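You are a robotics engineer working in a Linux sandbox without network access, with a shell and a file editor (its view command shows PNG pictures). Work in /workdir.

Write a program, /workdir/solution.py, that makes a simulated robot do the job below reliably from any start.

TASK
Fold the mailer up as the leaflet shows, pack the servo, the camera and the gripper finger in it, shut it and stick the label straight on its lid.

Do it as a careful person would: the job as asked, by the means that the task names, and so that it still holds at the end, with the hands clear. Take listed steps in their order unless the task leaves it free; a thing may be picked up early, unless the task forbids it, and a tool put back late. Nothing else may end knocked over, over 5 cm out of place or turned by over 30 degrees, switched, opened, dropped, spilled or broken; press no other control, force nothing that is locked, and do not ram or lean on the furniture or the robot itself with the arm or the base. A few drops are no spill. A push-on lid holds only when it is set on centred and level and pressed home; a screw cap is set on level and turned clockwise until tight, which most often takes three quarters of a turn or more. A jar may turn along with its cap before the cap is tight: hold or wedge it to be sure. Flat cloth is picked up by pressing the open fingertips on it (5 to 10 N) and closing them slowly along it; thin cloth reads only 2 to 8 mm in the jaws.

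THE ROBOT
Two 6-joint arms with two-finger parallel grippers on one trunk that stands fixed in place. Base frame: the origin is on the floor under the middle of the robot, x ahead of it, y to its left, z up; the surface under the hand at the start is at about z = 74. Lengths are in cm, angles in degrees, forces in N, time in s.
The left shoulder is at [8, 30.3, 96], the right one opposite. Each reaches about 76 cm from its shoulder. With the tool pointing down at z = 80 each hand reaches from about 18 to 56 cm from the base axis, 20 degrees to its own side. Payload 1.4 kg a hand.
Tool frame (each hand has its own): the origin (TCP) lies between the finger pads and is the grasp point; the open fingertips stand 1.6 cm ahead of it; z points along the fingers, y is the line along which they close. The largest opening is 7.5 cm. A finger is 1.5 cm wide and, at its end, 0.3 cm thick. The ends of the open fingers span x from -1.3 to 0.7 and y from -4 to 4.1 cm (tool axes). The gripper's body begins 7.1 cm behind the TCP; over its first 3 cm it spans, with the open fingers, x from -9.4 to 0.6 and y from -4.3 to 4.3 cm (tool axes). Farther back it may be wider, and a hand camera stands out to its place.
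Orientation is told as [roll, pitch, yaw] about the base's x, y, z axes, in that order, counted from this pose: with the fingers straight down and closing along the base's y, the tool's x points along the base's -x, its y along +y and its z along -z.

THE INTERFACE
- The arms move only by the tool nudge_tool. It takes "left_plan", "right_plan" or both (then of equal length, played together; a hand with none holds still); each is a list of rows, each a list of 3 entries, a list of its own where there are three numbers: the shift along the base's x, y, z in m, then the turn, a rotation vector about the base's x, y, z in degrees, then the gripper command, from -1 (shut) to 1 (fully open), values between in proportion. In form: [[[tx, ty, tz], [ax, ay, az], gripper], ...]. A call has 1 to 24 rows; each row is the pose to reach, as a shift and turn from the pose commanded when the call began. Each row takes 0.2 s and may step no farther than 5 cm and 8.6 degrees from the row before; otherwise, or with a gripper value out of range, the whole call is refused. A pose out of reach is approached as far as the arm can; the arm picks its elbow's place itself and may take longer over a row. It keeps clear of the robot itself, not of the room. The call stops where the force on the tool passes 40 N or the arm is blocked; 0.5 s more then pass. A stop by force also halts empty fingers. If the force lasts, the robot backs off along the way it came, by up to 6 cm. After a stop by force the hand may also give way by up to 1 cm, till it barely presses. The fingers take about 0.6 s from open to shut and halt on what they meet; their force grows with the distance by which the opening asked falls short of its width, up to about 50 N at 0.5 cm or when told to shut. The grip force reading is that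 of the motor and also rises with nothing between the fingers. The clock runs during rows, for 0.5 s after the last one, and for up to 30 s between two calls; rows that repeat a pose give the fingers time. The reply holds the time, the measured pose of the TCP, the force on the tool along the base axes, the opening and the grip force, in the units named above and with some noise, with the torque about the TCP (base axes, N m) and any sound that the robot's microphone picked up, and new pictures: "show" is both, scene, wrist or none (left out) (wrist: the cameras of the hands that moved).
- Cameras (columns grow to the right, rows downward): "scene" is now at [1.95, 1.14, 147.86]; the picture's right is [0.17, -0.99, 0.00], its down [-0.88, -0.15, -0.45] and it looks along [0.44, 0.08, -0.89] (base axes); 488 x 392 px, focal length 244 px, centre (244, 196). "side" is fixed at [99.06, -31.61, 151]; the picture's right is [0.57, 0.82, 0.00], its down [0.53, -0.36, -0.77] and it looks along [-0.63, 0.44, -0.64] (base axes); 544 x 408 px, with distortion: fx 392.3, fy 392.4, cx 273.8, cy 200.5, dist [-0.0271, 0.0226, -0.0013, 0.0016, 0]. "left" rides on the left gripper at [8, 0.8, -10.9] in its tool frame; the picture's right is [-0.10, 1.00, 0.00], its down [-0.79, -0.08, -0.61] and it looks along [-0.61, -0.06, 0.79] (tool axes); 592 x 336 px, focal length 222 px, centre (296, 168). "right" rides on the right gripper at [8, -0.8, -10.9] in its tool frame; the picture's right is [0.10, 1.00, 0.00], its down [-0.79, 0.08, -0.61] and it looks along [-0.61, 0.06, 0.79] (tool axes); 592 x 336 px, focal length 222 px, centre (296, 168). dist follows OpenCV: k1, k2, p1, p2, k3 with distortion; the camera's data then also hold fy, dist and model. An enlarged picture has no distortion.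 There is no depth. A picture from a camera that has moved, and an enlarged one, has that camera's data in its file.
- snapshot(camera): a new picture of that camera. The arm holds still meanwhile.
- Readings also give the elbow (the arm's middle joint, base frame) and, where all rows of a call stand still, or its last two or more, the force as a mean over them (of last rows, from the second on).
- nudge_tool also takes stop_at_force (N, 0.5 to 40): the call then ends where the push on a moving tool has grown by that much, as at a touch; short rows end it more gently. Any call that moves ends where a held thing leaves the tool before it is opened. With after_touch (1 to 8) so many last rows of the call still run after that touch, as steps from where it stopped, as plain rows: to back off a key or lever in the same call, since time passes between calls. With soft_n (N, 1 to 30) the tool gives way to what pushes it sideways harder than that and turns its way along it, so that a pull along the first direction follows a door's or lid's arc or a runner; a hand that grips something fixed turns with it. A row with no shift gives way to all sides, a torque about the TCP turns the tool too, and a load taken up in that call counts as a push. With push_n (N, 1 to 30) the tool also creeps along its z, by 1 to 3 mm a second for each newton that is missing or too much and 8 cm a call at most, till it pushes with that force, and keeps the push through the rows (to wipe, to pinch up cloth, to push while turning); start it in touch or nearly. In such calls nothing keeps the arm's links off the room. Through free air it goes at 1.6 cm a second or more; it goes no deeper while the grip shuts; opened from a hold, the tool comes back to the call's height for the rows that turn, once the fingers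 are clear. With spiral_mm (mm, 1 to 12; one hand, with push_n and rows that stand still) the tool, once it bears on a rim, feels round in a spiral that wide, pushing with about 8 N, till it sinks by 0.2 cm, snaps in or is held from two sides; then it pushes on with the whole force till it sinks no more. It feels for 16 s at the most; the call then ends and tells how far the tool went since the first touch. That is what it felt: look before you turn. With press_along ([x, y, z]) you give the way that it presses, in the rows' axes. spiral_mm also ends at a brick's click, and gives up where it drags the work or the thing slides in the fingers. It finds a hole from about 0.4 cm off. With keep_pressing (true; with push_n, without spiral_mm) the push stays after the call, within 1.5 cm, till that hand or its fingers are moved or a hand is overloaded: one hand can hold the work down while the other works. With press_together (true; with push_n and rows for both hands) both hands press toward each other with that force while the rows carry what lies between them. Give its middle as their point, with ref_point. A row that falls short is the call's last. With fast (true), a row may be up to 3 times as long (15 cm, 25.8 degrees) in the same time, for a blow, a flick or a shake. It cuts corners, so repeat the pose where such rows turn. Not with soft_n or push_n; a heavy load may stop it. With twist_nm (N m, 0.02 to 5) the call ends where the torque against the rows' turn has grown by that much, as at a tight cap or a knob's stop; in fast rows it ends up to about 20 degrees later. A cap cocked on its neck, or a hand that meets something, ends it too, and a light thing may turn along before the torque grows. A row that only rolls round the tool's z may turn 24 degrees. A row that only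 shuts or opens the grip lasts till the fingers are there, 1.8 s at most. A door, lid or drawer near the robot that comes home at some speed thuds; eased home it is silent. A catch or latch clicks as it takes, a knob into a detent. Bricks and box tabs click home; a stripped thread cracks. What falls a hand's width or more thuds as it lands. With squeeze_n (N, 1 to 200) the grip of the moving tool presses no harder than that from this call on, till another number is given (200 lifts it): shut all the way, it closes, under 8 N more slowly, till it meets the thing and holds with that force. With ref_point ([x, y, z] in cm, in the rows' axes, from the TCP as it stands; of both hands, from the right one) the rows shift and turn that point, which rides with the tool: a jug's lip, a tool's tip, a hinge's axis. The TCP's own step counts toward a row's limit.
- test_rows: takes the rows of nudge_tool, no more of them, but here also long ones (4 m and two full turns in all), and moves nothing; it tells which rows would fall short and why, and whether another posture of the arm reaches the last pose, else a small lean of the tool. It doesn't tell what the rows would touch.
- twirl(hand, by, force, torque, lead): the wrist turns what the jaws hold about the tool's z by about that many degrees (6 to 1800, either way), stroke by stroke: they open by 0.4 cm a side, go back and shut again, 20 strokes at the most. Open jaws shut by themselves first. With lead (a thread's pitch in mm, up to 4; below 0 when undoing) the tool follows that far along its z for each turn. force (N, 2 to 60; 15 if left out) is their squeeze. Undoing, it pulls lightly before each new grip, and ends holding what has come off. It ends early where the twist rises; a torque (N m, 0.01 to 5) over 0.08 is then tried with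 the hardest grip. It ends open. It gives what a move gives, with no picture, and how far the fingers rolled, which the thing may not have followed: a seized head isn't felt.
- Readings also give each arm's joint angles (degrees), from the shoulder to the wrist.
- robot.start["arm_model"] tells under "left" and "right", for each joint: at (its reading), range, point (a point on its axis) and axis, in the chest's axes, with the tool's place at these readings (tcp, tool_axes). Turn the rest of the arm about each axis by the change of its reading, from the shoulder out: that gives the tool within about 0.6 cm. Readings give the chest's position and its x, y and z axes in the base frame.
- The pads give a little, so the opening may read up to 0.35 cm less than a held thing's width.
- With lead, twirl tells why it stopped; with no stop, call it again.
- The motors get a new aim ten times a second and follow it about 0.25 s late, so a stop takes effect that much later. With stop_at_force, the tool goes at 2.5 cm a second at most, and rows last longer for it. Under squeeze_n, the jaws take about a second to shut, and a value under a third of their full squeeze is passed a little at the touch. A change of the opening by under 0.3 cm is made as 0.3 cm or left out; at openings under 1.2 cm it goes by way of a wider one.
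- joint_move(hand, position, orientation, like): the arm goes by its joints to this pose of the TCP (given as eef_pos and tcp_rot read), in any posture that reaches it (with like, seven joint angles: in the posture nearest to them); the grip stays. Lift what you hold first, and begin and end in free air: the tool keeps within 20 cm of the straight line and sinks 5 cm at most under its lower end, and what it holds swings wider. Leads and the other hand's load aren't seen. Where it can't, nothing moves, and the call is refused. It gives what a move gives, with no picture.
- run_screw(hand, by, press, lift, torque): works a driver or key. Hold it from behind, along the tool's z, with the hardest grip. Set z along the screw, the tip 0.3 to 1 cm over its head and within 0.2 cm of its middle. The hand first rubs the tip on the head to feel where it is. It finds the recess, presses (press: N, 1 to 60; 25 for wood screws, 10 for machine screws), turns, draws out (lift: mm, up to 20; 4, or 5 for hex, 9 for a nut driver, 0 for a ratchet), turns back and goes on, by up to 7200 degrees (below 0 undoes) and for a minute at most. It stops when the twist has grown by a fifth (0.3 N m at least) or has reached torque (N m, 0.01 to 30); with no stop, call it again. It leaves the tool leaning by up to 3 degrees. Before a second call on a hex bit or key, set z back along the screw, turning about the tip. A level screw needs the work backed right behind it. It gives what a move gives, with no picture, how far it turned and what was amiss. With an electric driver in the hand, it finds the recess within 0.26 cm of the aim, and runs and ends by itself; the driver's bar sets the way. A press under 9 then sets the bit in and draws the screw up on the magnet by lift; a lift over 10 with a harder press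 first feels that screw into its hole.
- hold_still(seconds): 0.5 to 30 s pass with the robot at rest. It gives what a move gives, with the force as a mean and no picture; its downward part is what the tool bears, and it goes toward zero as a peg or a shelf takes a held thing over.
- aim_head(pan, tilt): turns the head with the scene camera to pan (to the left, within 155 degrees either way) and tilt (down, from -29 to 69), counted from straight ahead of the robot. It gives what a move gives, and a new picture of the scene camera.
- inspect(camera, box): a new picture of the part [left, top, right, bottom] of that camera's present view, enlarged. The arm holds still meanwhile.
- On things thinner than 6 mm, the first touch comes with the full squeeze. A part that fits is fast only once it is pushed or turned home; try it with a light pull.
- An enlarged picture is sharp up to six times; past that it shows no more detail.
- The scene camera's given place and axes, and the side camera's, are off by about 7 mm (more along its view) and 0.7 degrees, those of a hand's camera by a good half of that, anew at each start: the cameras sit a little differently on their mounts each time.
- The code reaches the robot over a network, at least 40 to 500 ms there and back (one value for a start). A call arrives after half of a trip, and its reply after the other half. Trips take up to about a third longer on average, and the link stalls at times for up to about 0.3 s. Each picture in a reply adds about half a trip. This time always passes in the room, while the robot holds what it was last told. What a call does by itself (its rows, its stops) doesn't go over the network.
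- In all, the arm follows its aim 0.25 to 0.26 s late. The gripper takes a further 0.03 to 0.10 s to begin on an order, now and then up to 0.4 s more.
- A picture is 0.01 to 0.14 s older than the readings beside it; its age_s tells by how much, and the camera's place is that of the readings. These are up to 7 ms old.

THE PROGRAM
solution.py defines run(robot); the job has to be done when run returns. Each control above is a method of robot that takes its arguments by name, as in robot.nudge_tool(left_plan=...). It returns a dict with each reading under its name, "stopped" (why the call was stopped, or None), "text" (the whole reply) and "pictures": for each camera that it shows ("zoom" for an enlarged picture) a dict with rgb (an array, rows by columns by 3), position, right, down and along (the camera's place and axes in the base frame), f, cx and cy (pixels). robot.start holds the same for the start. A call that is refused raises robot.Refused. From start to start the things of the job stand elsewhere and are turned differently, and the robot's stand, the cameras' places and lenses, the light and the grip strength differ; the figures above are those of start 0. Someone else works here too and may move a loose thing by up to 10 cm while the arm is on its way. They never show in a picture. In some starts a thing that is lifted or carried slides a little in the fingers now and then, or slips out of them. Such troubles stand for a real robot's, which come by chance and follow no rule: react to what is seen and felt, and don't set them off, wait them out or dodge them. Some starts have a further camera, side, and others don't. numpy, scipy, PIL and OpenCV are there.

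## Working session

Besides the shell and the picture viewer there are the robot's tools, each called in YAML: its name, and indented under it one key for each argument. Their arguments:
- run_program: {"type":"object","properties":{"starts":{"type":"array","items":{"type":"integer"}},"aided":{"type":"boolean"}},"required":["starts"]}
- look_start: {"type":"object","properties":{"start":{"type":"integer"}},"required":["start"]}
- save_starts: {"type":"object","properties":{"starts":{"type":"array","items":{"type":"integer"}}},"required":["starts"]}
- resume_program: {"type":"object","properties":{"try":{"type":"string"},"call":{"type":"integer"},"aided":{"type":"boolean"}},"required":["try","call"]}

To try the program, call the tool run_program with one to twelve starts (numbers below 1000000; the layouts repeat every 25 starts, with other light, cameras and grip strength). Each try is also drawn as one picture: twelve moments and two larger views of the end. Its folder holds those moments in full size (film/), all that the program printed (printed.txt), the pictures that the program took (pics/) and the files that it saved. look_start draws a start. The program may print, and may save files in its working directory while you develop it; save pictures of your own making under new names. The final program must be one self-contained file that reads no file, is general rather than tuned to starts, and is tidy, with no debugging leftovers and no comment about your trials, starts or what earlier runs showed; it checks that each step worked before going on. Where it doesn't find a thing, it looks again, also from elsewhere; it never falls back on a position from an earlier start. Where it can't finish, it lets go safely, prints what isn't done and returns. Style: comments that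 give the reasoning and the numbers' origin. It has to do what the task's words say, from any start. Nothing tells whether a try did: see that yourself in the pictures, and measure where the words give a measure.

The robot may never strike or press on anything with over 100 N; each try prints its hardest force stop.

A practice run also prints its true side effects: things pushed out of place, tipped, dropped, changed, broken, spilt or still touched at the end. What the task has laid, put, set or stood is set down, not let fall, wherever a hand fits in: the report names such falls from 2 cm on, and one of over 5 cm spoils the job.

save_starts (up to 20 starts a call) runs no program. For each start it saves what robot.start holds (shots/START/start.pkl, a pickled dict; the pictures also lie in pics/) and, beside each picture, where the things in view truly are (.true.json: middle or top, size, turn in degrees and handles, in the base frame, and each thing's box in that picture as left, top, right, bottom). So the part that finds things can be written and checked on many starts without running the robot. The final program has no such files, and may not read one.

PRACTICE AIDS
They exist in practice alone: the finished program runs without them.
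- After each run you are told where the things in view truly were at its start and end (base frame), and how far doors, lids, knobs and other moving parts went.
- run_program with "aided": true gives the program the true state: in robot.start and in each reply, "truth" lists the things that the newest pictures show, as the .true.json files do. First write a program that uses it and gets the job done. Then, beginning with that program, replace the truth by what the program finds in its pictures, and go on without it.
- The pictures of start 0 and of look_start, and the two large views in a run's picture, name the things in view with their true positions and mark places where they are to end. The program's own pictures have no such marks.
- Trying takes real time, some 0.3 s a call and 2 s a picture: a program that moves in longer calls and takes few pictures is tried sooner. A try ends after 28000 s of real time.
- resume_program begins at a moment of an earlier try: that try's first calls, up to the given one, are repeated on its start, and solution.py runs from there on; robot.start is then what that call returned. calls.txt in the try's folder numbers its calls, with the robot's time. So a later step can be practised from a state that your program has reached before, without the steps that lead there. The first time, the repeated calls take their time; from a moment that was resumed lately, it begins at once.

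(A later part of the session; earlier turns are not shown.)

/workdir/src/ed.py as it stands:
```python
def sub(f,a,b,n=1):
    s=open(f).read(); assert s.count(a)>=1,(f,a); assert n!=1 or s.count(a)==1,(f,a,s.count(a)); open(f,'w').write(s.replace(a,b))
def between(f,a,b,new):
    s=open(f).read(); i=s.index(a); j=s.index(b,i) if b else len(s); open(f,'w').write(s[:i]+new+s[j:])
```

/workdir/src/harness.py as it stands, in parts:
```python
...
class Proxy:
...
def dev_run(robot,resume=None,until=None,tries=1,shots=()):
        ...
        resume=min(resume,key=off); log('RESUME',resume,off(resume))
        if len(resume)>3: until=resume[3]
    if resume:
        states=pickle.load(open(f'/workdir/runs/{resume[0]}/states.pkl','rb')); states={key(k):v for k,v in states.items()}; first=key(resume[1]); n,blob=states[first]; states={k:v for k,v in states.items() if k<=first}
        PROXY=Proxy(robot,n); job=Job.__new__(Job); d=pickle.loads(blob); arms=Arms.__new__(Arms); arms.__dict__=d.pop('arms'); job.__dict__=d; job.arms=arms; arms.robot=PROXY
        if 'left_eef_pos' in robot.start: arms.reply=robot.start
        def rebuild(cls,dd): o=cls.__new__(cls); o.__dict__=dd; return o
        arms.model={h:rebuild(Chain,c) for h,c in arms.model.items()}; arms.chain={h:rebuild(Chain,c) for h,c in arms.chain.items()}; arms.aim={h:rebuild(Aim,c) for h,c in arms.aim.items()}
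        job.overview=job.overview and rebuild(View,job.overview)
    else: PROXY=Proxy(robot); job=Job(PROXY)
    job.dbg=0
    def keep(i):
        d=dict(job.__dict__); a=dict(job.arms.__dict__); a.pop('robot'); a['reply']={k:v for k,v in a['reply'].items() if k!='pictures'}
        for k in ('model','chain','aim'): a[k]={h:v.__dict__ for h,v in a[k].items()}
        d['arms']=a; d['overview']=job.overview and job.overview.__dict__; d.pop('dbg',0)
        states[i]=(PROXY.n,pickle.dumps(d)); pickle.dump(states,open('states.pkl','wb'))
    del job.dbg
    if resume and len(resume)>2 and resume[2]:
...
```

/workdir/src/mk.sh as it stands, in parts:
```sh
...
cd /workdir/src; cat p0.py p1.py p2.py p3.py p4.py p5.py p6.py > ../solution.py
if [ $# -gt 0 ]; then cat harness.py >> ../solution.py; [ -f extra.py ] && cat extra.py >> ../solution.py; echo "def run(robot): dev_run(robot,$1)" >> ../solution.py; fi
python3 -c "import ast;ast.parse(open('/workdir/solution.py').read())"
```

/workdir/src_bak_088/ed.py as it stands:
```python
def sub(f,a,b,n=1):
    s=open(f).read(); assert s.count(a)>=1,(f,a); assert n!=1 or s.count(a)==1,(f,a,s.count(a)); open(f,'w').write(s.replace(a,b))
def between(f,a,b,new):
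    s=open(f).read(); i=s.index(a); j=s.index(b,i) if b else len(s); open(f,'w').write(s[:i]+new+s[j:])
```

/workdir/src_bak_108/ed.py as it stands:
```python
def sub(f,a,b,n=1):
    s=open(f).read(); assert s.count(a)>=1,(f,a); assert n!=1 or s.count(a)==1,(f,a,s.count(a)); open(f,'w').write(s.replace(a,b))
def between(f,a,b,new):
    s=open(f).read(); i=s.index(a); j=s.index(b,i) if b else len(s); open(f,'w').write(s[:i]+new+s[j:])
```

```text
truly, at the start (base frame, cm): mailer middle [33.0, -9.2, 74.1], turned -96.0 degrees; servo middle [38.5, 22.0, 74.9], turned 145.0 degrees; mailer inside top [33.4, -9.2, 74.3], turned -96.0 degrees; camera middle [47.9, 11.9, 74.9], turned 33.0 degrees; gripper finger middle [20.4, 11.2, 74.9], turned -14.0 degrees; label middle [37.0, -49.2, 81.5], turned -83.0 degrees; mailer left wall top middle [34.8, 7.7, 74.1], turned to 0.0 degrees (shut 90.0, open 0.0); mailer right outer wall middle [31.7, -22.4, 74.1], turned to 0.0 degrees (shut 90.0, open 0.0); mailer left inner wall middle [35.1, 11.4, 74.1], turned to 0.0 degrees (shut 90.0, open 0.0); mailer left outer wall middle [34.4, 4.0, 74.1], turned to 0.0 degrees (shut 90.0, open 0.0); mailer right wall top middle [31.3, -26.1, 74.1], turned to 0.0 degrees (shut 90.0, open 0.0); mailer right back ear middle [41.2, -22.3, 74.1], turned to 0.0 degrees (shut 90.0, open 0.0); mailer left front ear middle [24.9, 4.0, 74.1], turned to -0.0 degrees (shut 90.0, open 0.0); mailer right inner wall middle [30.9, -29.7, 74.1], turned to 0.0 degrees (shut 90.0, open 0.0); mailer right front ear middle [22.4, -20.4, 74.1], turned to -0.0 degrees (shut 90.0, open 0.0); mailer left back ear middle [43.7, 2.0, 74.1], turned to 0.0 degrees (shut 90.0, open 0.0)
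truly, at the end (base frame, cm): mailer middle [33.0, -9.2, 74.1], turned -96.0 degrees; servo middle [38.5, 22.0, 74.9], turned 145.0 degrees; mailer inside top [33.4, -9.2, 74.3], turned -96.0 degrees; camera middle [47.9, 11.9, 74.9], turned 33.0 degrees; gripper finger middle [20.4, 11.2, 74.9], turned -14.0 degrees; label middle [37.0, -49.2, 81.5], turned -83.0 degrees; mailer right inner wall middle [30.9, -29.7, 74.1], turned to 0.0 degrees (shut 90.0, open 0.0); mailer right wall top middle [31.3, -26.1, 74.1], turned to 0.0 degrees (shut 90.0, open 0.0); label feeder middle [41.2, -48.7, 77.7], turned -83.0 degrees; mailer right outer wall middle [31.7, -22.4, 74.1], turned to 0.0 degrees (shut 90.0, open 0.0); mailer right front ear middle [22.4, -20.4, 74.1], turned to -0.0 degrees (shut 90.0, open 0.0); light switch rocker middle [55.0, 48.4, 119.3], turned to 7.0 degrees (shut -7.0, open 7.0); mailer right back ear middle [41.2, -22.3, 74.1], turned to 0.0 degrees (shut 90.0, open 0.0); mailer left inner wall middle [35.1, 11.4, 74.1], turned to 0.0 degrees (shut 90.0, open 0.0); mailer front wall middle [23.6, -8.2, 74.1], turned to 0.0 degrees (shut 90.0, open 0.0); mailer right lid wing middle [50.8, -22.3, 74.1], turned to 0.0 degrees (shut 90.0, open 0.0)
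truly, parts that move: mailer left wall top turns from 90 (shut) to 0 (open) degrees: 0 at the start, 0 to 0 on the way, 0 at the end; mailer right outer wall turns from 90 (shut) to 0 (open) degrees: 0 at the start, 0 to 0 on the way, 0 at the end; mailer left inner wall turns from 90 (shut) to 0 (open) degrees: 0 at the start, 0 to 0 on the way, 0 at the end; mailer left outer wall turns from 90 (shut) to 0 (open) degrees: 0 at the start, 0 to 0 on the way, 0 at the end; mailer right wall top turns from 90 (shut) to 0 (open) degrees: 0 at the start, 0 to 0 on the way, 0 at the end; mailer right back ear turns from 90 (shut) to 0 (open) degrees: 0 at the start, 0 to 0 on the way, 0 at the end; mailer left front ear turns from 90 (shut) to 0 (open) degrees: -0 at the start, -0 to -0 on the way, -0 at the end; mailer right inner wall turns from 90 (shut) to 0 (open) degrees: 0 at the start, 0 to 0 on the way, 0 at the end
STOP Failed('the gripper finger is not to be seen')

start 183: the program ran to its end; ended at 420 s after 210 calls; force stops 0; side effects: spares box left back ear is still touched; picture: runs/108_start183/film.png
truly, at the start (base frame, cm): mailer middle [34.5, -18.1, 74.1], turned -77.0 degrees; servo middle [39.2, 15.8, 74.9], turned 118.0 degrees; mailer inside top [34.9, -18.0, 74.3], turned -77.0 degrees; camera middle [44.5, 23.9, 74.9], turned -2.0 degrees; gripper finger middle [52.7, 11.8, 74.9], turned 35.0 degrees; label middle [54.9, -36.8, 81.5], turned -113.0 degrees; mailer right outer wall middle [37.4, -31.0, 74.1], turned to 0.0 degrees (shut 90.0, open 0.0); mailer back wall middle [43.9, -16.0, 74.1], turned to -0.0 degrees (shut 90.0, open 0.0); mailer right back ear middle [46.4, -28.0, 74.1], turned to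 0.0 degrees (shut 90.0, open 0.0); mailer right wall top middle [38.3, -34.6, 74.1], turned to 0.0 degrees (shut 90.0, open 0.0); mailer front wall middle [25.2, -20.2, 74.1], turned to 0.0 degrees (shut 90.0, open 0.0); mailer right front ear middle [28.0, -32.1, 74.1], turned to -0.0 degrees (shut 90.0, open 0.0); mailer left inner wall middle [30.0, 2.1, 74.1], turned to 0.0 degrees (shut 90.0, open 0.0); mailer right inner wall middle [39.1, -38.2, 74.1], turned to 0.0 degrees (shut 90.0, open 0.0); mailer left wall top middle [30.8, -1.5, 74.1], turned to 0.0 degrees (shut 90.0, open 0.0); mailer left outer wall middle [31.6, -5.1, 74.1], turned to 0.0 degrees (shut 90.0, open 0.0)
truly, at the end (base frame, cm): mailer middle [38.6, -4.4, 74.2], turned -92.0 degrees; servo middle [50.8, 22.5, 74.9], turned -179.0 degrees; mailer inside top [39.0, -4.5, 74.3], turned -92.0 degrees; camera middle [43.2, 30.2, 74.9], turned -1.0 degrees; gripper finger middle [51.8, 30.3, 74.9], turned 2.0 degrees; label middle [54.9, -36.8, 81.5], turned -113.0 degrees; mailer left back ear middle [42.4, 4.8, 77.4], turned to 91.3 degrees (shut 90.0, open 0.0); mailer left front ear middle [34.7, 5.1, 78.0], turned to 92.1 degrees (shut 90.0, open 0.0); mailer left outer wall middle [39.2, 8.8, 74.2], turned to 0.5 degrees (shut 90.0, open 0.0); mailer left lid wing middle [45.3, 6.5, 87.0], turned to 1.0 degrees (shut 90.0, open 0.0); mailer left wall top middle [39.3, 12.5, 74.3], turned to 6.6 degrees (shut 90.0, open 0.0); mailer back wall middle [44.8, -4.7, 77.6], turned to 89.6 degrees (shut 90.0, open 0.0); mailer left inner wall middle [39.5, 15.5, 76.4], turned to 30.9 degrees (shut 90.0, open 0.0); mailer lid middle [44.9, -4.7, 86.9], turned to -0.1 degrees (shut 90.0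, open 0.0); mailer right lid wing middle [44.4, -15.9, 87.0], turned to 0.2 degrees (shut 90.0, open 0.0); mailer front wall middle [31.6, -4.1, 77.4], turned to 75.1 degrees (shut 90.0, open 0.0)
truly, parts that move: mailer right outer wall turns from 90 (shut) to 0 (open) degrees: 0 at the start, -0.1 to 9 on the way, 0.1 at the end; mailer back wall turns from 90 (shut) to 0 (open) degrees: -0 at the start, -0.1 to 89.9 on the way, 89.6 at the end; mailer right back ear turns from 90 (shut) to 0 (open) degrees: 0 at the start, 0 to 172 on the way, 90.7 at the end; mailer right wall top turns from 90 (shut) to 0 (open) degrees: 0 at the start, 0 to 14.4 on the way, 0.9 at the end; mailer front wall turns from 90 (shut) to 0 (open) degrees: 0 at the start, 0 to 142 on the way, 75.1 at the end; mailer right front ear turns from 90 (shut) to 0 (open) degrees: -0 at the start, -14.5 to 172 on the way, 91.9 at the end; mailer left inner wall turns from 90 (shut) to 0 (open) degrees: 0 at the start, -0.1 to 66.7 on the way, 30.9 at the end; mailer right inner wall turns from 90 (shut) to 0 (open) degrees: 0 at the start, 0 to 75.5 on the way, 35.6 at the end
STOP PicklingError("Can't pickle <class '<run_path>.Aim'>: import of module '<run_path>' failed")

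start 190: the program ran to its end; ended at 415 s after 214 calls; force stops 1, the hardest at 40 N; side effects: spares box left back ear is still touched; picture: runs/108_start190/film.png
truly, at the start (base frame, cm): mailer middle [37.6, -10.2, 74.1], turned -112.0 degrees; servo middle [30.5, 35.8, 74.9], turned 7.0 degrees; mailer inside top [38.0, -10.3, 74.3], turned -112.0 degrees; camera middle [55.5, 6.6, 74.9], turned 122.0 degrees; gripper finger middle [49.5, 23.2, 74.9], turned 36.0 degrees; label middle [57.3, -42.2, 81.5], turned -78.0 degrees; mailer front wall middle [28.7, -6.7, 74.1], turned to 0.0 degrees (shut 90.0, open 0.0); mailer right front ear middle [24.3, -18.1, 74.1], turned to -0.0 degrees (shut 90.0, open 0.0); mailer right outer wall middle [32.7, -22.5, 74.1], turned to 0.0 degrees (shut 90.0, open 0.0); mailer right wall top middle [31.3, -26.0, 74.1], turned to 0.0 degrees (shut 90.0, open 0.0); mailer right inner wall middle [30.0, -29.4, 74.1], turned to 0.0 degrees (shut 90.0, open 0.0); mailer back wall middle [46.5, -13.7, 74.1], turned to -0.0 degrees (shut 90.0, open 0.0); mailer right back ear middle [41.8, -25.1, 74.1], turned to 0.0 degrees (shut 90.0, open 0.0); mailer left front ear middle [33.3, 4.7, 74.1], turned to -0.0 degrees (shut 90.0, open 0.0); mailer left outer wall middle [42.5, 2.1, 74.1], turned to 0.0 degrees (shut 90.0, open 0.0); mailer left wall top middle [43.8, 5.6, 74.1], turned to 0.0 degrees (shut 90.0, open 0.0)
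truly, at the end (base frame, cm): mailer middle [39.0, -1.7, 74.1], turned -93.0 degrees; servo middle [30.5, 35.8, 74.9], turned 7.0 degrees; mailer inside top [39.4, -1.8, 74.3], turned -93.0 degrees; camera middle [41.8, 32.1, 74.9], turned 180.0 degrees; gripper finger middle [50.4, 25.8, 74.9], turned 0.0 degrees; label middle [57.3, -42.2, 81.5], turned -78.0 degrees; mailer left back ear middle [43.0, 7.5, 77.5], turned to 91.9 degrees (shut 90.0, open 0.0); mailer left outer wall middle [39.7, 11.5, 74.2], turned to 0.1 degrees (shut 90.0, open 0.0); mailer left front ear middle [35.1, 7.9, 78.0], turned to 92.2 degrees (shut 90.0, open 0.0); mailer left wall top middle [39.9, 15.2, 74.2], turned to 5.7 degrees (shut 90.0, open 0.0); mailer back wall middle [45.2, -2.1, 77.6], turned to 88.0 degrees (shut 90.0, open 0.0); mailer left lid wing middle [46.2, 9.1, 87.0], turned to 0.2 degrees (shut 90.0, open 0.0); mailer left inner wall middle [40.0, 18.1, 76.4], turned to 34.1 degrees (shut 90.0, open 0.0); mailer right lid wing middle [44.9, -13.3, 87.0], turned to 1.0 degrees (shut 90.0, open 0.0); mailer front wall middle [31.9, -1.4, 77.4], turned to 74.5 degrees (shut 90.0, open 0.0); mailer right inner wall middle [37.9, -21.7, 76.2], turned to 29.2 degrees (shut 90.0, open 0.0)
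truly, parts that move: mailer front wall turns from 90 (shut) to 0 (open) degrees: 0 at the start, 0 to 141.6 on the way, 74.5 at the end; mailer right front ear turns from 90 (shut) to 0 (open) degrees: -0 at the start, -13.6 to 172 on the way, 91.4 at the end; mailer right outer wall turns from 90 (shut) to 0 (open) degrees: 0 at the start, 0 to 10.7 on the way, 0.1 at the end; mailer right wall top turns from 90 (shut) to 0 (open) degrees: 0 at the start, 0 to 19.9 on the way, 6.9 at the end; mailer right inner wall turns from 90 (shut) to 0 (open) degrees: 0 at the start, -0.1 to 64 on the way, 29.2 at the end; mailer back wall turns from 90 (shut) to 0 (open) degrees: -0 at the start, -0.1 to 88 on the way, 88 at the end; mailer right back ear turns from 90 (shut) to 0 (open) degrees: 0 at the start, 0 to 172 on the way, 90.1 at the end; mailer left front ear turns from 90 (shut) to 0 (open) degrees: -0 at the start, -13.6 to 172 on the way, 92.2 at the end
STOP PicklingError("Can't pickle <class '<run_path>.Aim'>: import of module '<run_path>' failed")

start 197: the program ran to its end; ended at 444 s after 228 calls; force stops 0; side effects: spares box left back ear is still touched; spares box left front ear is still touched; picture: runs/108_start197/film.png
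truly, at the start (base frame, cm): mailer middle [44.3, 1.6, 74.1], turned 39.0 degrees; servo middle [52.9, 26.7, 74.9], turned 112.0 degrees; mailer inside top [44.0, 1.9, 74.3], turned 39.0 degrees; camera middle [35.6, 40.3, 74.9], turned 45.0 degrees; gripper finger middle [51.3, 42.6, 74.9], turned 87.0 degrees; label middle [48.4, -27.1, 81.5], turned -126.0 degrees; mailer tuck flap middle [26.6, 23.3, 74.1], turned to -0.0 degrees (shut 90.0, open 0.0); mailer lid middle [32.3, 16.3, 74.1], turned to -0.0 degrees (shut 90.0, open 0.0); mailer right lid wing middle [41.0, 23.5, 74.1], turned to 0.0 degrees (shut 90.0, open 0.0); label feeder middle [51.9, -29.7, 77.7], turned -126.0 degrees; mailer left lid wing middle [23.6, 9.2, 74.1], turned to 0.0 degrees (shut 90.0, open 0.0); mailer back wall middle [38.2, 9.0, 74.1], turned to -0.0 degrees (shut 90.0, open 0.0); mailer right back ear middle [47.8, 16.7, 74.1], turned to 0.0 degrees (shut 90.0, open 0.0); mailer left back ear middle [28.8, 1.2, 74.1], turned to 0.0 degrees (shut 90.0, open 0.0); mailer left inner wall middle [28.3, -11.4, 74.1], turned to 0.0 degrees (shut 90.0, open 0.0); mailer left front ear middle [40.8, -13.4, 74.1], turned to -0.0 degrees (shut 90.0, open 0.0)
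truly, at the end (base frame, cm): mailer middle [38.9, 8.6, 74.2], turned -91.0 degrees; servo middle [53.1, 32.1, 74.9], turned -180.0 degrees; mailer inside top [39.3, 8.6, 74.3], turned -91.0 degrees; camera middle [37.6, 44.3, 74.9], turned 1.0 degrees; gripper finger middle [51.3, 42.6, 74.9], turned 87.0 degrees; label middle [48.4, -27.1, 81.5], turned -126.0 degrees; mailer left back ear middle [42.4, 18.0, 77.4], turned to 90.6 degrees (shut 90.0, open 0.0); mailer left outer wall middle [39.1, 21.9, 74.2], turned to 0.2 degrees (shut 90.0, open 0.0); mailer left front ear middle [34.6, 18.1, 78.0], turned to 91.6 degrees (shut 90.0, open 0.0); mailer left wall top middle [39.1, 25.5, 74.3], turned to 26.1 degrees (shut 90.0, open 0.0); mailer left lid wing middle [45.1, 19.8, 87.0], turned to 0.9 degrees (shut 90.0, open 0.0); mailer back wall middle [45.0, 8.5, 77.6], turned to 90.4 degrees (shut 90.0, open 0.0); mailer left inner wall middle [39.2, 28.7, 76.2], turned to 3.9 degrees (shut 90.0, open 0.0); mailer right lid wing middle [44.8, -2.7, 87.0], turned to 0.3 degrees (shut 90.0, open 0.0); mailer lid middle [45.0, 8.5, 87.0], turned to -0.2 degrees (shut 90.0, open 0.0); mailer front wall middle [31.8, 8.7, 77.4], turned to 74.2 degrees (shut 90.0, open 0.0)
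truly, parts that move: mailer tuck flap turns from 90 (shut) to 0 (open) degrees: -0 at the start, -0 to 0.4 on the way, 0.4 at the end; mailer lid turns from 90 (shut) to 0 (open) degrees: -0 at the start, -0.2 to -0 on the way, -0.2 at the end; mailer right lid wing turns from 90 (shut) to 0 (open) degrees: 0 at the start, 0 to 0.3 on the way, 0.3 at the end; mailer left lid wing turns from 90 (shut) to 0 (open) degrees: 0 at the start, 0 to 0.9 on the way, 0.9 at the end; mailer back wall turns from 90 (shut) to 0 (open) degrees: -0 at the start, -0.2 to 90.4 on the way, 90.4 at the end; mailer right back ear turns from 90 (shut) to 0 (open) degrees: 0 at the start, 0 to 172 on the way, 90.5 at the end; mailer left back ear turns from 90 (shut) to 0 (open) degrees: 0 at the start, 0 to 172 on the way, 90.6 at the end; mailer left inner wall turns from 90 (shut) to 0 (open) degrees: 0 at the start, 0 to 15.5 on the way, 3.9 at the end
STOP PicklingError("Can't pickle <class '<run_path>.Aim'>: import of module '<run_path>' failed")

start 177: the program ran to its end; ended at 448 s after 215 calls; force stops 0; side effects: spares box left back ear is still touched; picture: runs/108_start177/film.png
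truly, at the start (base frame, cm): mailer middle [47.7, -8.1, 74.1], turned 33.0 degrees; servo middle [38.4, 31.2, 74.9], turned 81.0 degrees; mailer inside top [47.4, -7.7, 74.3], turned 33.0 degrees; camera middle [51.1, 39.9, 74.9], turned 95.0 degrees; gripper finger middle [62.5, 33.0, 74.9], turned 26.0 degrees; label middle [65.7, -31.1, 81.5], turned -82.0 degrees; mailer tuck flap middle [32.4, 15.3, 74.1], turned to -0.0 degrees (shut 90.0, open 0.0); mailer right lid wing middle [46.7, 14.0, 74.1], turned to 0.0 degrees (shut 90.0, open 0.0); mailer lid middle [37.3, 7.8, 74.1], turned to -0.0 degrees (shut 90.0, open 0.0); mailer left back ear middle [32.3, -6.9, 74.1], turned to 0.0 degrees (shut 90.0, open 0.0); mailer left wall top middle [33.4, -17.4, 74.1], turned to -0.0 degrees (shut 90.0, open 0.0); mailer left outer wall middle [36.6, -15.3, 74.1], turned to -0.0 degrees (shut 90.0, open 0.0); mailer left inner wall middle [30.4, -19.4, 74.1], turned to -0.0 degrees (shut 90.0, open 0.0); mailer left lid wing middle [27.9, 1.7, 74.1], turned to 0.0 degrees (shut 90.0, open 0.0); mailer right back ear middle [52.8, 6.5, 74.1], turned to 0.0 degrees (shut 90.0, open 0.0); mailer back wall middle [42.4, -0.1, 74.1], turned to -0.0 degrees (shut 90.0, open 0.0)
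truly, at the end (base frame, cm): mailer middle [40.2, 1.8, 74.2], turned -91.0 degrees; servo middle [40.5, 35.3, 74.9], turned 0.0 degrees; mailer inside top [40.6, 1.8, 74.3], turned -91.0 degrees; camera middle [51.1, 39.9, 74.9], turned 95.0 degrees; gripper finger middle [62.5, 33.0, 74.9], turned 26.0 degrees; label middle [65.7, -31.1, 81.5], turned -82.0 degrees; mailer left back ear middle [43.8, 11.2, 77.4], turned to 92.0 degrees (shut 90.0, open 0.0); mailer left outer wall middle [40.6, 15.1, 74.4], turned to 4.9 degrees (shut 90.0, open 0.0); mailer left front ear middle [36.1, 11.4, 78.0], turned to 92.0 degrees (shut 90.0, open 0.0); mailer left wall top middle [40.7, 18.8, 74.8], turned to 7.7 degrees (shut 90.0, open 0.0); mailer left lid wing middle [46.5, 12.9, 87.0], turned to 1.0 degrees (shut 90.0, open 0.0); mailer back wall middle [46.3, 1.7, 77.6], turned to 90.9 degrees (shut 90.0, open 0.0); mailer left inner wall middle [40.8, 22.1, 76.4], turned to 14.0 degrees (shut 90.0, open 0.0); mailer right lid wing middle [45.9, -9.5, 87.0], turned to 0.3 degrees (shut 90.0, open 0.0); mailer front wall middle [33.2, 2.0, 77.4], turned to 74.7 degrees (shut 90.0, open 0.0); mailer lid middle [46.2, 1.7, 87.0], turned to -0.2 degrees (shut 90.0, open 0.0)
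truly, parts that move: mailer tuck flap turns from 90 (shut) to 0 (open) degrees: -0 at the start, -0 to 0.3 on the way, 0.3 at the end; mailer right lid wing turns from 90 (shut) to 0 (open) degrees: 0 at the start, 0 to 0.3 on the way, 0.3 at the end; mailer lid turns from 90 (shut) to 0 (open) degrees: -0 at the start, -0.2 to -0 on the way, -0.2 at the end; mailer left back ear turns from 90 (shut) to 0 (open) degrees: 0 at the start, 0 to 170.5 on the way, 92 at the end; mailer left wall top turns from 90 (shut) to 0 (open) degrees: -0 at the start, -0 to 20.8 on the way, 7.7 at the end; mailer left outer wall turns from 90 (shut) to 0 (open) degrees: -0 at the start, -0 to 22.1 on the way, 4.9 at the end; mailer left inner wall turns from 90 (shut) to 0 (open) degrees: -0 at the start, -0.1 to 30.8 on the way, 14 at the end; mailer left lid wing turns from 90 (shut) to 0 (open) degrees: 0 at the start, 0 to 1.2 on the way, 1 at the end
STOP PicklingError("Can't pickle <class '<run_path>.Aim'>: import of module '<run_path>' failed")

start 180: the program ran to its end; ended at 352 s after 185 calls; force stops 0; side effects: spares box left back ear is still touched; spares box left front ear is still touched; picture: runs/108_start180/film.png
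truly, at the start (base frame, cm): mailer middle [34.2, 8.1, 74.1], turned -110.0 degrees; servo middle [54.1, 45.6, 74.9], turned 45.0 degrees; mailer inside top [34.6, 8.0, 74.3], turned -110.0 degrees; camera middle [57.5, 30.6, 74.9], turned -30.0 degrees; gripper finger middle [40.7, 37.7, 74.9], turned 2.0 degrees; label middle [39.1, -31.7, 81.5], turned -76.0 degrees; mailer right outer wall middle [29.7, -4.3, 74.1], turned to 0.0 degrees (shut 90.0, open 0.0); mailer right wall top middle [28.4, -7.8, 74.1], turned to 0.0 degrees (shut 90.0, open 0.0); mailer left inner wall middle [41.3, 27.5, 74.1], turned to 0.0 degrees (shut 90.0, open 0.0); mailer right inner wall middle [27.1, -11.3, 74.1], turned to 0.0 degrees (shut 90.0, open 0.0); mailer left wall top middle [40.0, 24.1, 74.1], turned to 0.0 degrees (shut 90.0, open 0.0); mailer right front ear middle [21.2, -0.2, 74.1], turned to -0.0 degrees (shut 90.0, open 0.0); mailer left outer wall middle [38.8, 20.6, 74.1], turned to 0.0 degrees (shut 90.0, open 0.0); mailer left front ear middle [29.6, 22.9, 74.1], turned to -0.0 degrees (shut 90.0, open 0.0); mailer right back ear middle [38.9, -6.6, 74.1], turned to 0.0 degrees (shut 90.0, open 0.0); mailer left back ear middle [47.3, 16.4, 74.1], turned to 0.0 degrees (shut 90.0, open 0.0)
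truly, at the end (base frame, cm): mailer middle [39.3, 8.4, 74.3], turned -92.0 degrees; servo middle [54.1, 45.6, 74.9], turned 45.0 degrees; mailer inside top [39.7, 8.4, 74.5], turned -92.0 degrees; camera middle [57.5, 30.6, 74.9], turned -30.0 degrees; gripper finger middle [40.9, 42.0, 74.9], turned 0.0 degrees; label middle [39.1, -31.7, 81.5], turned -76.0 degrees; mailer left back ear middle [42.9, 17.8, 77.7], turned to 90.7 degrees (shut 90.0, open 0.0); mailer left outer wall middle [39.6, 21.7, 74.3], turned to 0.8 degrees (shut 90.0, open 0.0); mailer left front ear middle [35.0, 17.9, 78.1], turned to 92.1 degrees (shut 90.0, open 0.0); mailer left wall top middle [39.7, 25.4, 74.4], turned to 3.6 degrees (shut 90.0, open 0.0); mailer left lid wing middle [45.7, 19.5, 87.2], turned to 0.3 degrees (shut 90.0, open 0.0); mailer back wall middle [45.4, 8.3, 77.8], turned to 88.7 degrees (shut 90.0, open 0.0); mailer left inner wall middle [39.7, 28.3, 76.6], turned to 35.7 degrees (shut 90.0, open 0.0); mailer right lid wing middle [45.1, -2.9, 87.3], turned to 0.2 degrees (shut 90.0, open 0.0); mailer front wall middle [32.1, 8.6, 77.4], turned to 73.8 degrees (shut 90.0, open 0.0); mailer lid middle [45.4, 8.3, 87.2], turned to -0.2 degrees (shut 90.0, open 0.0)
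truly, parts that move: mailer right outer wall turns from 90 (shut) to 0 (open) degrees: 0 at the start, -0.1 to 5.6 on the way, 0.2 at the end; mailer right wall top turns from 90 (shut) to 0 (open) degrees: 0 at the start, 0 to 19.7 on the way, 6.7 at the end; mailer left inner wall turns from 90 (shut) to 0 (open) degrees: 0 at the start, 0 to 76.6 on the way, 35.7 at the end; mailer right inner wall turns from 90 (shut) to 0 (open) degrees: 0 at the start, 0 to 58.2 on the way, 26.1 at the end; mailer left wall top turns from 90 (shut) to 0 (open) degrees: 0 at the start, 0 to 15.8 on the way, 3.6 at the end; mailer right front ear turns from 90 (shut) to 0 (open) degrees: -0 at the start, -10 to 172 on the way, 92.4 at the end; mailer left outer wall turns from 90 (shut) to 0 (open) degrees: 0 at the start, -0.1 to 3.1 on the way, 0.8 at the end; mailer left front ear turns from 90 (shut) to 0 (open) degrees: -0 at the start, -10 to 172 on the way, 92.1 at the end
STOP PicklingError("Can't pickle <class '<run_path>.Aim'>: import of module '<run_path>' failed")

start 193: the program ran to its end; ended at 441 s after 197 calls; force stops 0; side effects: spares box left back ear is still touched; spares box left front ear is still touched; picture: runs/108_start193/film.png
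truly, at the start (base frame, cm): mailer middle [43.8, -4.4, 74.1], turned -100.0 degrees; servo middle [55.2, 24.0, 74.9], turned 94.0 degrees; mailer inside top [44.2, -4.5, 74.3], turned -100.0 degrees; camera middle [36.4, 23.0, 74.9], turned -147.0 degrees; gripper finger middle [46.1, 30.4, 74.9], turned -74.0 degrees; label middle [36.3, -40.7, 81.5], turned -119.0 degrees; mailer right front ear middle [32.4, -14.8, 74.1], turned to -0.0 degrees (shut 90.0, open 0.0); mailer front wall middle [34.4, -2.8, 74.1], turned to 0.0 degrees (shut 90.0, open 0.0); mailer right outer wall middle [41.5, -17.5, 74.1], turned to 0.0 degrees (shut 90.0, open 0.0); mailer right wall top middle [40.8, -21.1, 74.1], turned to 0.0 degrees (shut 90.0, open 0.0); mailer right inner wall middle [40.2, -24.8, 74.1], turned to 0.0 degrees (shut 90.0, open 0.0); mailer right back ear middle [50.9, -18.1, 74.1], turned to 0.0 degrees (shut 90.0, open 0.0); mailer left front ear middle [36.6, 9.3, 74.1], turned to -0.0 degrees (shut 90.0, open 0.0); mailer back wall middle [53.2, -6.1, 74.1], turned to -0.0 degrees (shut 90.0, open 0.0); mailer left outer wall middle [46.1, 8.6, 74.1], turned to 0.0 degrees (shut 90.0, open 0.0); mailer left wall top middle [46.7, 12.3, 74.1], turned to 0.0 degrees (shut 90.0, open 0.0)
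truly, at the end (base frame, cm): mailer middle [39.3, -2.2, 74.3], turned -92.0 degrees; servo middle [55.2, 24.0, 74.9], turned 94.0 degrees; mailer inside top [39.7, -2.3, 74.5], turned -92.0 degrees; camera middle [35.1, 32.2, 74.9], turned 179.0 degrees; gripper finger middle [45.6, 32.2, 74.9], turned -1.0 degrees; label middle [36.3, -40.7, 81.5], turned -119.0 degrees; mailer left back ear middle [43.0, 7.1, 77.7], turned to 90.4 degrees (shut 90.0, open 0.0); mailer left outer wall middle [39.7, 11.0, 74.3], turned to 0.6 degrees (shut 90.0, open 0.0); mailer left front ear middle [35.2, 7.3, 78.0], turned to 92.4 degrees (shut 90.0, open 0.0); mailer left wall top middle [39.8, 14.7, 74.4], turned to 10.6 degrees (shut 90.0, open 0.0); mailer back wall middle [45.4, -2.4, 77.9], turned to 88.0 degrees (shut 90.0, open 0.0); mailer left lid wing middle [45.9, 8.8, 87.3], turned to 0.1 degrees (shut 90.0, open 0.0); mailer left inner wall middle [39.8, 18.0, 76.0], turned to 16.3 degrees (shut 90.0, open 0.0); mailer right lid wing middle [45.2, -13.7, 87.3], turned to 1.0 degrees (shut 90.0, open 0.0); mailer front wall middle [32.2, -2.0, 77.4], turned to 75.8 degrees (shut 90.0, open 0.0); mailer right inner wall middle [38.6, -22.4, 76.2], turned to 22.0 degrees (shut 90.0, open 0.0)
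truly, parts that move: mailer right front ear turns from 90 (shut) to 0 (open) degrees: -0 at the start, -15.2 to 172 on the way, 93.2 at the end; mailer front wall turns from 90 (shut) to 0 (open) degrees: 0 at the start, 0 to 142.3 on the way, 75.8 at the end; mailer right outer wall turns from 90 (shut) to 0 (open) degrees: 0 at the start, 0 to 11.9 on the way, 0 at the end; mailer right wall top turns from 90 (shut) to 0 (open) degrees: 0 at the start, 0 to 27.1 on the way, 9.8 at the end; mailer right inner wall turns from 90 (shut) to 0 (open) degrees: 0 at the start, 0 to 50.1 on the way, 22 at the end; mailer right back ear turns from 90 (shut) to 0 (open) degrees: 0 at the start, 0 to 172 on the way, 90 at the end; mailer left front ear turns from 90 (shut) to 0 (open) degrees: -0 at the start, -15.2 to 172 on the way, 92.4 at the end; mailer back wall turns from 90 (shut) to 0 (open) degrees: -0 at the start, -0.1 to 88 on the way, 88 at the end
STOP PicklingError("Can't pickle <class '<run_path>.Aim'>: import of module '<run_path>' failed")

start 194: the program ran to its end; ended at 393 s after 197 calls; force stops 0; side effects: spares box left back ear is still touched; picture: runs/108_start194/film.png
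truly, at the start (base frame, cm): mailer middle [36.0, -4.2, 74.1], turned -108.0 degrees; servo middle [52.2, 34.7, 74.9], turned -130.0 degrees; mailer inside top [36.4, -4.3, 74.3], turned -108.0 degrees; camera middle [34.4, 29.0, 74.9], turned -117.0 degrees; gripper finger middle [47.3, 25.9, 74.9], turned -160.0 degrees; label middle [50.7, -32.7, 81.5], turned -81.0 degrees; mailer right outer wall middle [32.0, -16.8, 74.1], turned to 0.0 degrees (shut 90.0, open 0.0); mailer front wall middle [27.0, -1.2, 74.1], turned to 0.0 degrees (shut 90.0, open 0.0); mailer right front ear middle [23.3, -12.9, 74.1], turned to -0.0 degrees (shut 90.0, open 0.0); mailer right wall top middle [30.8, -20.3, 74.1], turned to 0.0 degrees (shut 90.0, open 0.0); mailer back wall middle [45.1, -7.1, 74.1], turned to -0.0 degrees (shut 90.0, open 0.0); mailer right back ear middle [41.2, -18.7, 74.1], turned to 0.0 degrees (shut 90.0, open 0.0); mailer right inner wall middle [29.7, -23.8, 74.1], turned to 0.0 degrees (shut 90.0, open 0.0); mailer left outer wall middle [40.1, 8.4, 74.1], turned to 0.0 degrees (shut 90.0, open 0.0); mailer left front ear middle [30.9, 10.4, 74.1], turned to -0.0 degrees (shut 90.0, open 0.0); mailer left back ear middle [48.8, 4.6, 74.1], turned to 0.0 degrees (shut 90.0, open 0.0)
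truly, at the end (base frame, cm): mailer middle [39.3, 4.6, 74.2], turned -91.0 degrees; servo middle [52.2, 34.7, 74.9], turned -130.0 degrees; mailer inside top [39.7, 4.6, 74.3], turned -91.0 degrees; camera middle [33.9, 38.1, 74.9], turned 179.0 degrees; gripper finger middle [52.9, 25.8, 74.9], turned -179.0 degrees; label middle [50.7, -32.7, 81.5], turned -81.0 degrees; mailer left back ear middle [42.8, 14.0, 77.4], turned to 91.1 degrees (shut 90.0, open 0.0); mailer left outer wall middle [39.5, 17.9, 74.2], turned to 0.1 degrees (shut 90.0, open 0.0); mailer left front ear middle [35.1, 14.1, 78.0], turned to 91.8 degrees (shut 90.0, open 0.0); mailer left wall top middle [39.6, 21.6, 74.3], turned to 28.1 degrees (shut 90.0, open 0.0); mailer left lid wing middle [45.5, 15.8, 87.0], turned to 1.0 degrees (shut 90.0, open 0.0); mailer back wall middle [45.4, 4.5, 77.6], turned to 90.6 degrees (shut 90.0, open 0.0); mailer left inner wall middle [39.6, 24.6, 76.4], turned to 6.3 degrees (shut 90.0, open 0.0); mailer right lid wing middle [45.1, -6.7, 87.0], turned to 0.2 degrees (shut 90.0, open 0.0); mailer front wall middle [32.2, 4.8, 77.4], turned to 74.2 degrees (shut 90.0, open 0.0); mailer lid middle [45.3, 4.5, 86.9], turned to -0.2 degrees (shut 90.0, open 0.0)
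truly, parts that move: mailer right outer wall turns from 90 (shut) to 0 (open) degrees: 0 at the start, -0.1 to 14.7 on the way, 0.1 at the end; mailer front wall turns from 90 (shut) to 0 (open) degrees: 0 at the start, 0 to 140.2 on the way, 74.2 at the end; mailer right front ear turns from 90 (shut) to 0 (open) degrees: -0 at the start, -10.6 to 172 on the way, 91.7 at the end; mailer right wall top turns from 90 (shut) to 0 (open) degrees: 0 at the start, 0 to 17.2 on the way, 4.3 at the end; mailer back wall turns from 90 (shut) to 0 (open) degrees: -0 at the start, -0.1 to 90.6 on the way, 90.6 at the end; mailer right back ear turns from 90 (shut) to 0 (open) degrees: 0 at the start, 0 to 172 on the way, 90.7 at the end; mailer right inner wall turns from 90 (shut) to 0 (open) degrees: 0 at the start, 0 to 64.8 on the way, 29.4 at the end; mailer left outer wall turns from 90 (shut) to 0 (open) degrees: 0 at the start, 0 to 12.3 on the way, 0.1 at the end
STOP PicklingError("Can't pickle <class '<run_path>.Aim'>: import of module '<run_path>' failed")

start 198: the program ran to its end; ended at 58 s after 29 calls; force stops 0; side effects: none; picture: runs/108_start198/film.png
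truly, at the start (base frame, cm): mailer middle [42.8, 10.2, 74.1], turned -99.0 degrees; servo middle [25.9, 38.9, 74.9], turned 161.0 degrees; mailer inside top [43.2, 10.2, 74.3], turned -99.0 degrees; camera middle [31.0, 47.7, 74.9], turned 102.0 degrees; gripper finger middle [38.2, 57.5, 74.9], turned 47.0 degrees; label middle [39.7, -29.2, 81.5], turned -92.0 degrees; label feeder middle [44.0, -29.3, 77.7], turned -92.0 degrees; mailer left front ear middle [35.5, 23.8, 74.1], turned to -0.0 degrees (shut 90.0, open 0.0); mailer left inner wall middle [46.1, 30.6, 74.1], turned to 0.0 degrees (shut 90.0, open 0.0); mailer left wall top middle [45.6, 27.0, 74.1], turned to 0.0 degrees (shut 90.0, open 0.0); mailer left outer wall middle [45.0, 23.3, 74.1], turned to 0.0 degrees (shut 90.0, open 0.0); mailer right inner wall middle [39.5, -10.2, 74.1], turned to 0.0 degrees (shut 90.0, open 0.0); mailer front wall middle [33.4, 11.8, 74.1], turned to 0.0 degrees (shut 90.0, open 0.0); mailer right wall top middle [40.1, -6.5, 74.1], turned to 0.0 degrees (shut 90.0, open 0.0); mailer left back ear middle [54.1, 20.8, 74.1], turned to 0.0 degrees (shut 90.0, open 0.0); mailer right outer wall middle [40.7, -2.8, 74.1], turned to 0.0 degrees (shut 90.0, open 0.0)
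truly, at the end (base frame, cm): mailer middle [42.8, 10.2, 74.1], turned -99.0 degrees; servo middle [25.9, 38.9, 74.9], turned 161.0 degrees; mailer inside top [43.2, 10.2, 74.3], turned -99.0 degrees; camera middle [31.0, 47.7, 74.9], turned 102.0 degrees; gripper finger middle [38.2, 57.5, 74.9], turned 47.0 degrees; label middle [39.7, -29.2, 81.5], turned -92.0 degrees; label feeder middle [44.0, -29.3, 77.7], turned -92.0 degrees; mailer left front ear middle [35.5, 23.8, 74.1], turned to -0.0 degrees (shut 90.0, open 0.0); mailer left inner wall middle [46.1, 30.6, 74.1], turned to 0.0 degrees (shut 90.0, open 0.0); mailer left wall top middle [45.6, 27.0, 74.1], turned to 0.0 degrees (shut 90.0, open 0.0); mailer left outer wall middle [45.0, 23.3, 74.1], turned to 0.0 degrees (shut 90.0, open 0.0); mailer front wall middle [33.4, 11.8, 74.1], turned to 0.0 degrees (shut 90.0, open 0.0); mailer right inner wall middle [39.5, -10.2, 74.1], turned to 0.0 degrees (shut 90.0, open 0.0); mailer left back ear middle [54.1, 20.8, 74.1], turned to 0.0 degrees (shut 90.0, open 0.0); mailer right wall top middle [40.1, -6.5, 74.1], turned to 0.0 degrees (shut 90.0, open 0.0)
truly, parts that move: mailer left front ear turns from 90 (shut) to 0 (open) degrees: -0 at the start, -0 to -0 on the way, -0 at the end; mailer left inner wall turns from 90 (shut) to 0 (open) degrees: 0 at the start, 0 to 0 on the way, 0 at the end; mailer left wall top turns from 90 (shut) to 0 (open) degrees: 0 at the start, 0 to 0 on the way, 0 at the end; mailer left outer wall turns from 90 (shut) to 0 (open) degrees: 0 at the start, 0 to 0 on the way, 0 at the end; mailer right inner wall turns from 90 (shut) to 0 (open) degrees: 0 at the start, 0 to 0 on the way, 0 at the end; mailer front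 wall turns from 90 (shut) to 0 (open) degrees: 0 at the start, 0 to 0 on the way, 0 at the end; mailer right wall top turns from 90 (shut) to 0 (open) degrees: 0 at the start, 0 to 0 on the way, 0 at the end; mailer left back ear turns from 90 (shut) to 0 (open) degrees: 0 at the start, 0 to 0 on the way, 0 at the end
STOP Failed('the gripper finger is not to be seen')
```

```bash
cd /workdir/src; python3 - <<'EOF'
from ed import *
sub('harness.py',"d.pop('dbg',0)\n","d.pop('dbg',0); d['hold']={h:v.__dict__ for h,v in job.hold.items()}\n")
sub('harness.py',"        job.overview=job.overview and rebuild(View,job.overview)\n","        job.overview=job.overview and rebuild(View,job.overview); job.hold={h:rebuild(Aim,c) for h,c in job.hold.items()}\n")
EOF
cd ..; for d in runs/108_*; do echo "## $d"; grep -E "FAILED|PRINT|=== end" $d/log.txt | cut -c1-170; done; grep -E "SPOT|FAILED" runs/108_start186/log.txt | head -20;  grep -E "SPOT|FAILED" runs/108_start198/log.txt | head -20
```

```text
## runs/108_start175
FAILED Stopped('a move ended early: stopped in row 2 (left hand): the force on the tool passed its limit at 40 N (the readings are from after the stop); the commanded pos
PRINT STOP PicklingError("Can't pickle <class '<run_path>.Aim'>: import of module '<run_path>' failed")
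## runs/108_start177
PRINT STOP PicklingError("Can't pickle <class '<run_path>.Aim'>: import of module '<run_path>' failed")
## runs/108_start180
PRINT STOP PicklingError("Can't pickle <class '<run_path>.Aim'>: import of module '<run_path>' failed")
## runs/108_start183
PRINT STOP PicklingError("Can't pickle <class '<run_path>.Aim'>: import of module '<run_path>' failed")
## runs/108_start186
FAILED Failed('the gripper finger is not to be seen')
FAILED Failed('the gripper finger is not to be seen')
FAILED Failed('the gripper finger is not to be seen')
PRINT STOP Failed('the gripper finger is not to be seen')
## runs/108_start190
FAILED Stopped('a move ended early: stopped in row 14 (left hand): the force on the tool passed its limit at 40 N (the readings are from after the stop); the commanded po
PRINT STOP PicklingError("Can't pickle <class '<run_path>.Aim'>: import of module '<run_path>' failed")
## runs/108_start191
PRINT STOP PicklingError("Can't pickle <class '<run_path>.Aim'>: import of module '<run_path>' failed")
## runs/108_start192
FAILED Failed('the front stands at only 47 degrees')
PRINT STOP PicklingError("Can't pickle <class '<run_path>.Aim'>: import of module '<run_path>' failed")
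## runs/108_start193
PRINT STOP PicklingError("Can't pickle <class '<run_path>.Aim'>: import of module '<run_path>' failed")
## runs/108_start194
PRINT STOP PicklingError("Can't pickle <class '<run_path>.Aim'>: import of module '<run_path>' failed")
## runs/108_start197
PRINT STOP PicklingError("Can't pickle <class '<run_path>.Aim'>: import of module '<run_path>' failed")
## runs/108_start198
FAILED Failed('the gripper finger is not to be seen')
FAILED Failed('the gripper finger is not to be seen')
FAILED Failed('the gripper finger is not to be seen')
PRINT STOP Failed('the gripper finger is not to be seen')
12 SPOT servo 3.60 [ 38.2  22.  146. ] err [-0.3  0.   1. ]
13 SPOT camera 3.47 [47.7 12.  34. ] err [-0.2  0.1  1. ]
14 SPOT gripper finger 2.05 [23.6 10.5 -2. ] err [ 3.2 -0.7 12. ]
15 SPOT gripper finger 2.12 [ 23.3  10.4 -10. ] err [ 2.9 -0.8  4. ]
FAILED Failed('the gripper finger is not to be seen')
19 SPOT servo 3.60 [ 38.2  22.  146. ] err [-0.3  0.   1. ]
20 SPOT camera 3.47 [47.7 12.  34. ] err [-0.2  0.1  1. ]
21 SPOT gripper finger 2.05 [23.6 10.5 -2. ] err [ 3.2 -0.7 12. ]
22 SPOT gripper finger 2.12 [ 23.3  10.4 -10. ] err [ 2.9 -0.8  4. ]
FAILED Failed('the gripper finger is not to be seen')
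26 SPOT servo 3.60 [ 38.2  22.  146. ] err [-0.3  0.   1. ]
27 SPOT camera 3.46 [47.7 12.  34. ] err [-0.2  0.1  1. ]
28 SPOT gripper finger 2.05 [23.6 10.5 -2. ] err [ 3.2 -0.7 12. ]
29 SPOT gripper finger 2.13 [ 23.3  10.4 -10. ] err [ 2.9 -0.8  4. ]
FAILED Failed('the gripper finger is not to be seen')
12 SPOT servo 3.64 [ 25.9  38.8 158. ] err [ 0.  -0.1 -3. ]
13 SPOT camera 3.41 [ 31.1  47.5 102. ] err [ 0.1 -0.2  0. ]
14 SPOT gripper finger 1.62 [ 31.9  47.  -64. ] err [  -6.3  -10.5 -111. ]
15 SPOT gripper finger 1.18 [41.3  0.9  4. ] err [  3.1 -56.6 -43. ]
FAILED Failed('the gripper finger is not to be seen')
19 SPOT servo 3.65 [ 25.9  38.8 158. ] err [ 0.  -0.1 -3. ]
20 SPOT camera 3.41 [ 31.1  47.5 102. ] err [ 0.1 -0.2  0. ]
21 SPOT gripper finger 1.62 [ 31.9  47.  -64. ] err [  -6.3  -10.5 -111. ]
22 SPOT gripper finger 1.17 [41.  1.  4.] err [  2.8 -56.5 -43. ]
FAILED Failed('the gripper finger is not to be seen')
26 SPOT servo 3.64 [ 25.9  38.8 158. ] err [ 0.  -0.1 -3. ]
27 SPOT camera 3.41 [ 31.1  47.5 102. ] err [ 0.1 -0.2  0. ]
28 SPOT gripper finger 1.62 [ 31.9  47.  -66. ] err [  -6.3  -10.5 -113. ]
29 SPOT gripper finger 1.17 [41.3  0.9  4. ] err [  3.1 -56.6 -43. ]
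FAILED Failed('the gripper finger is not to be seen')
```

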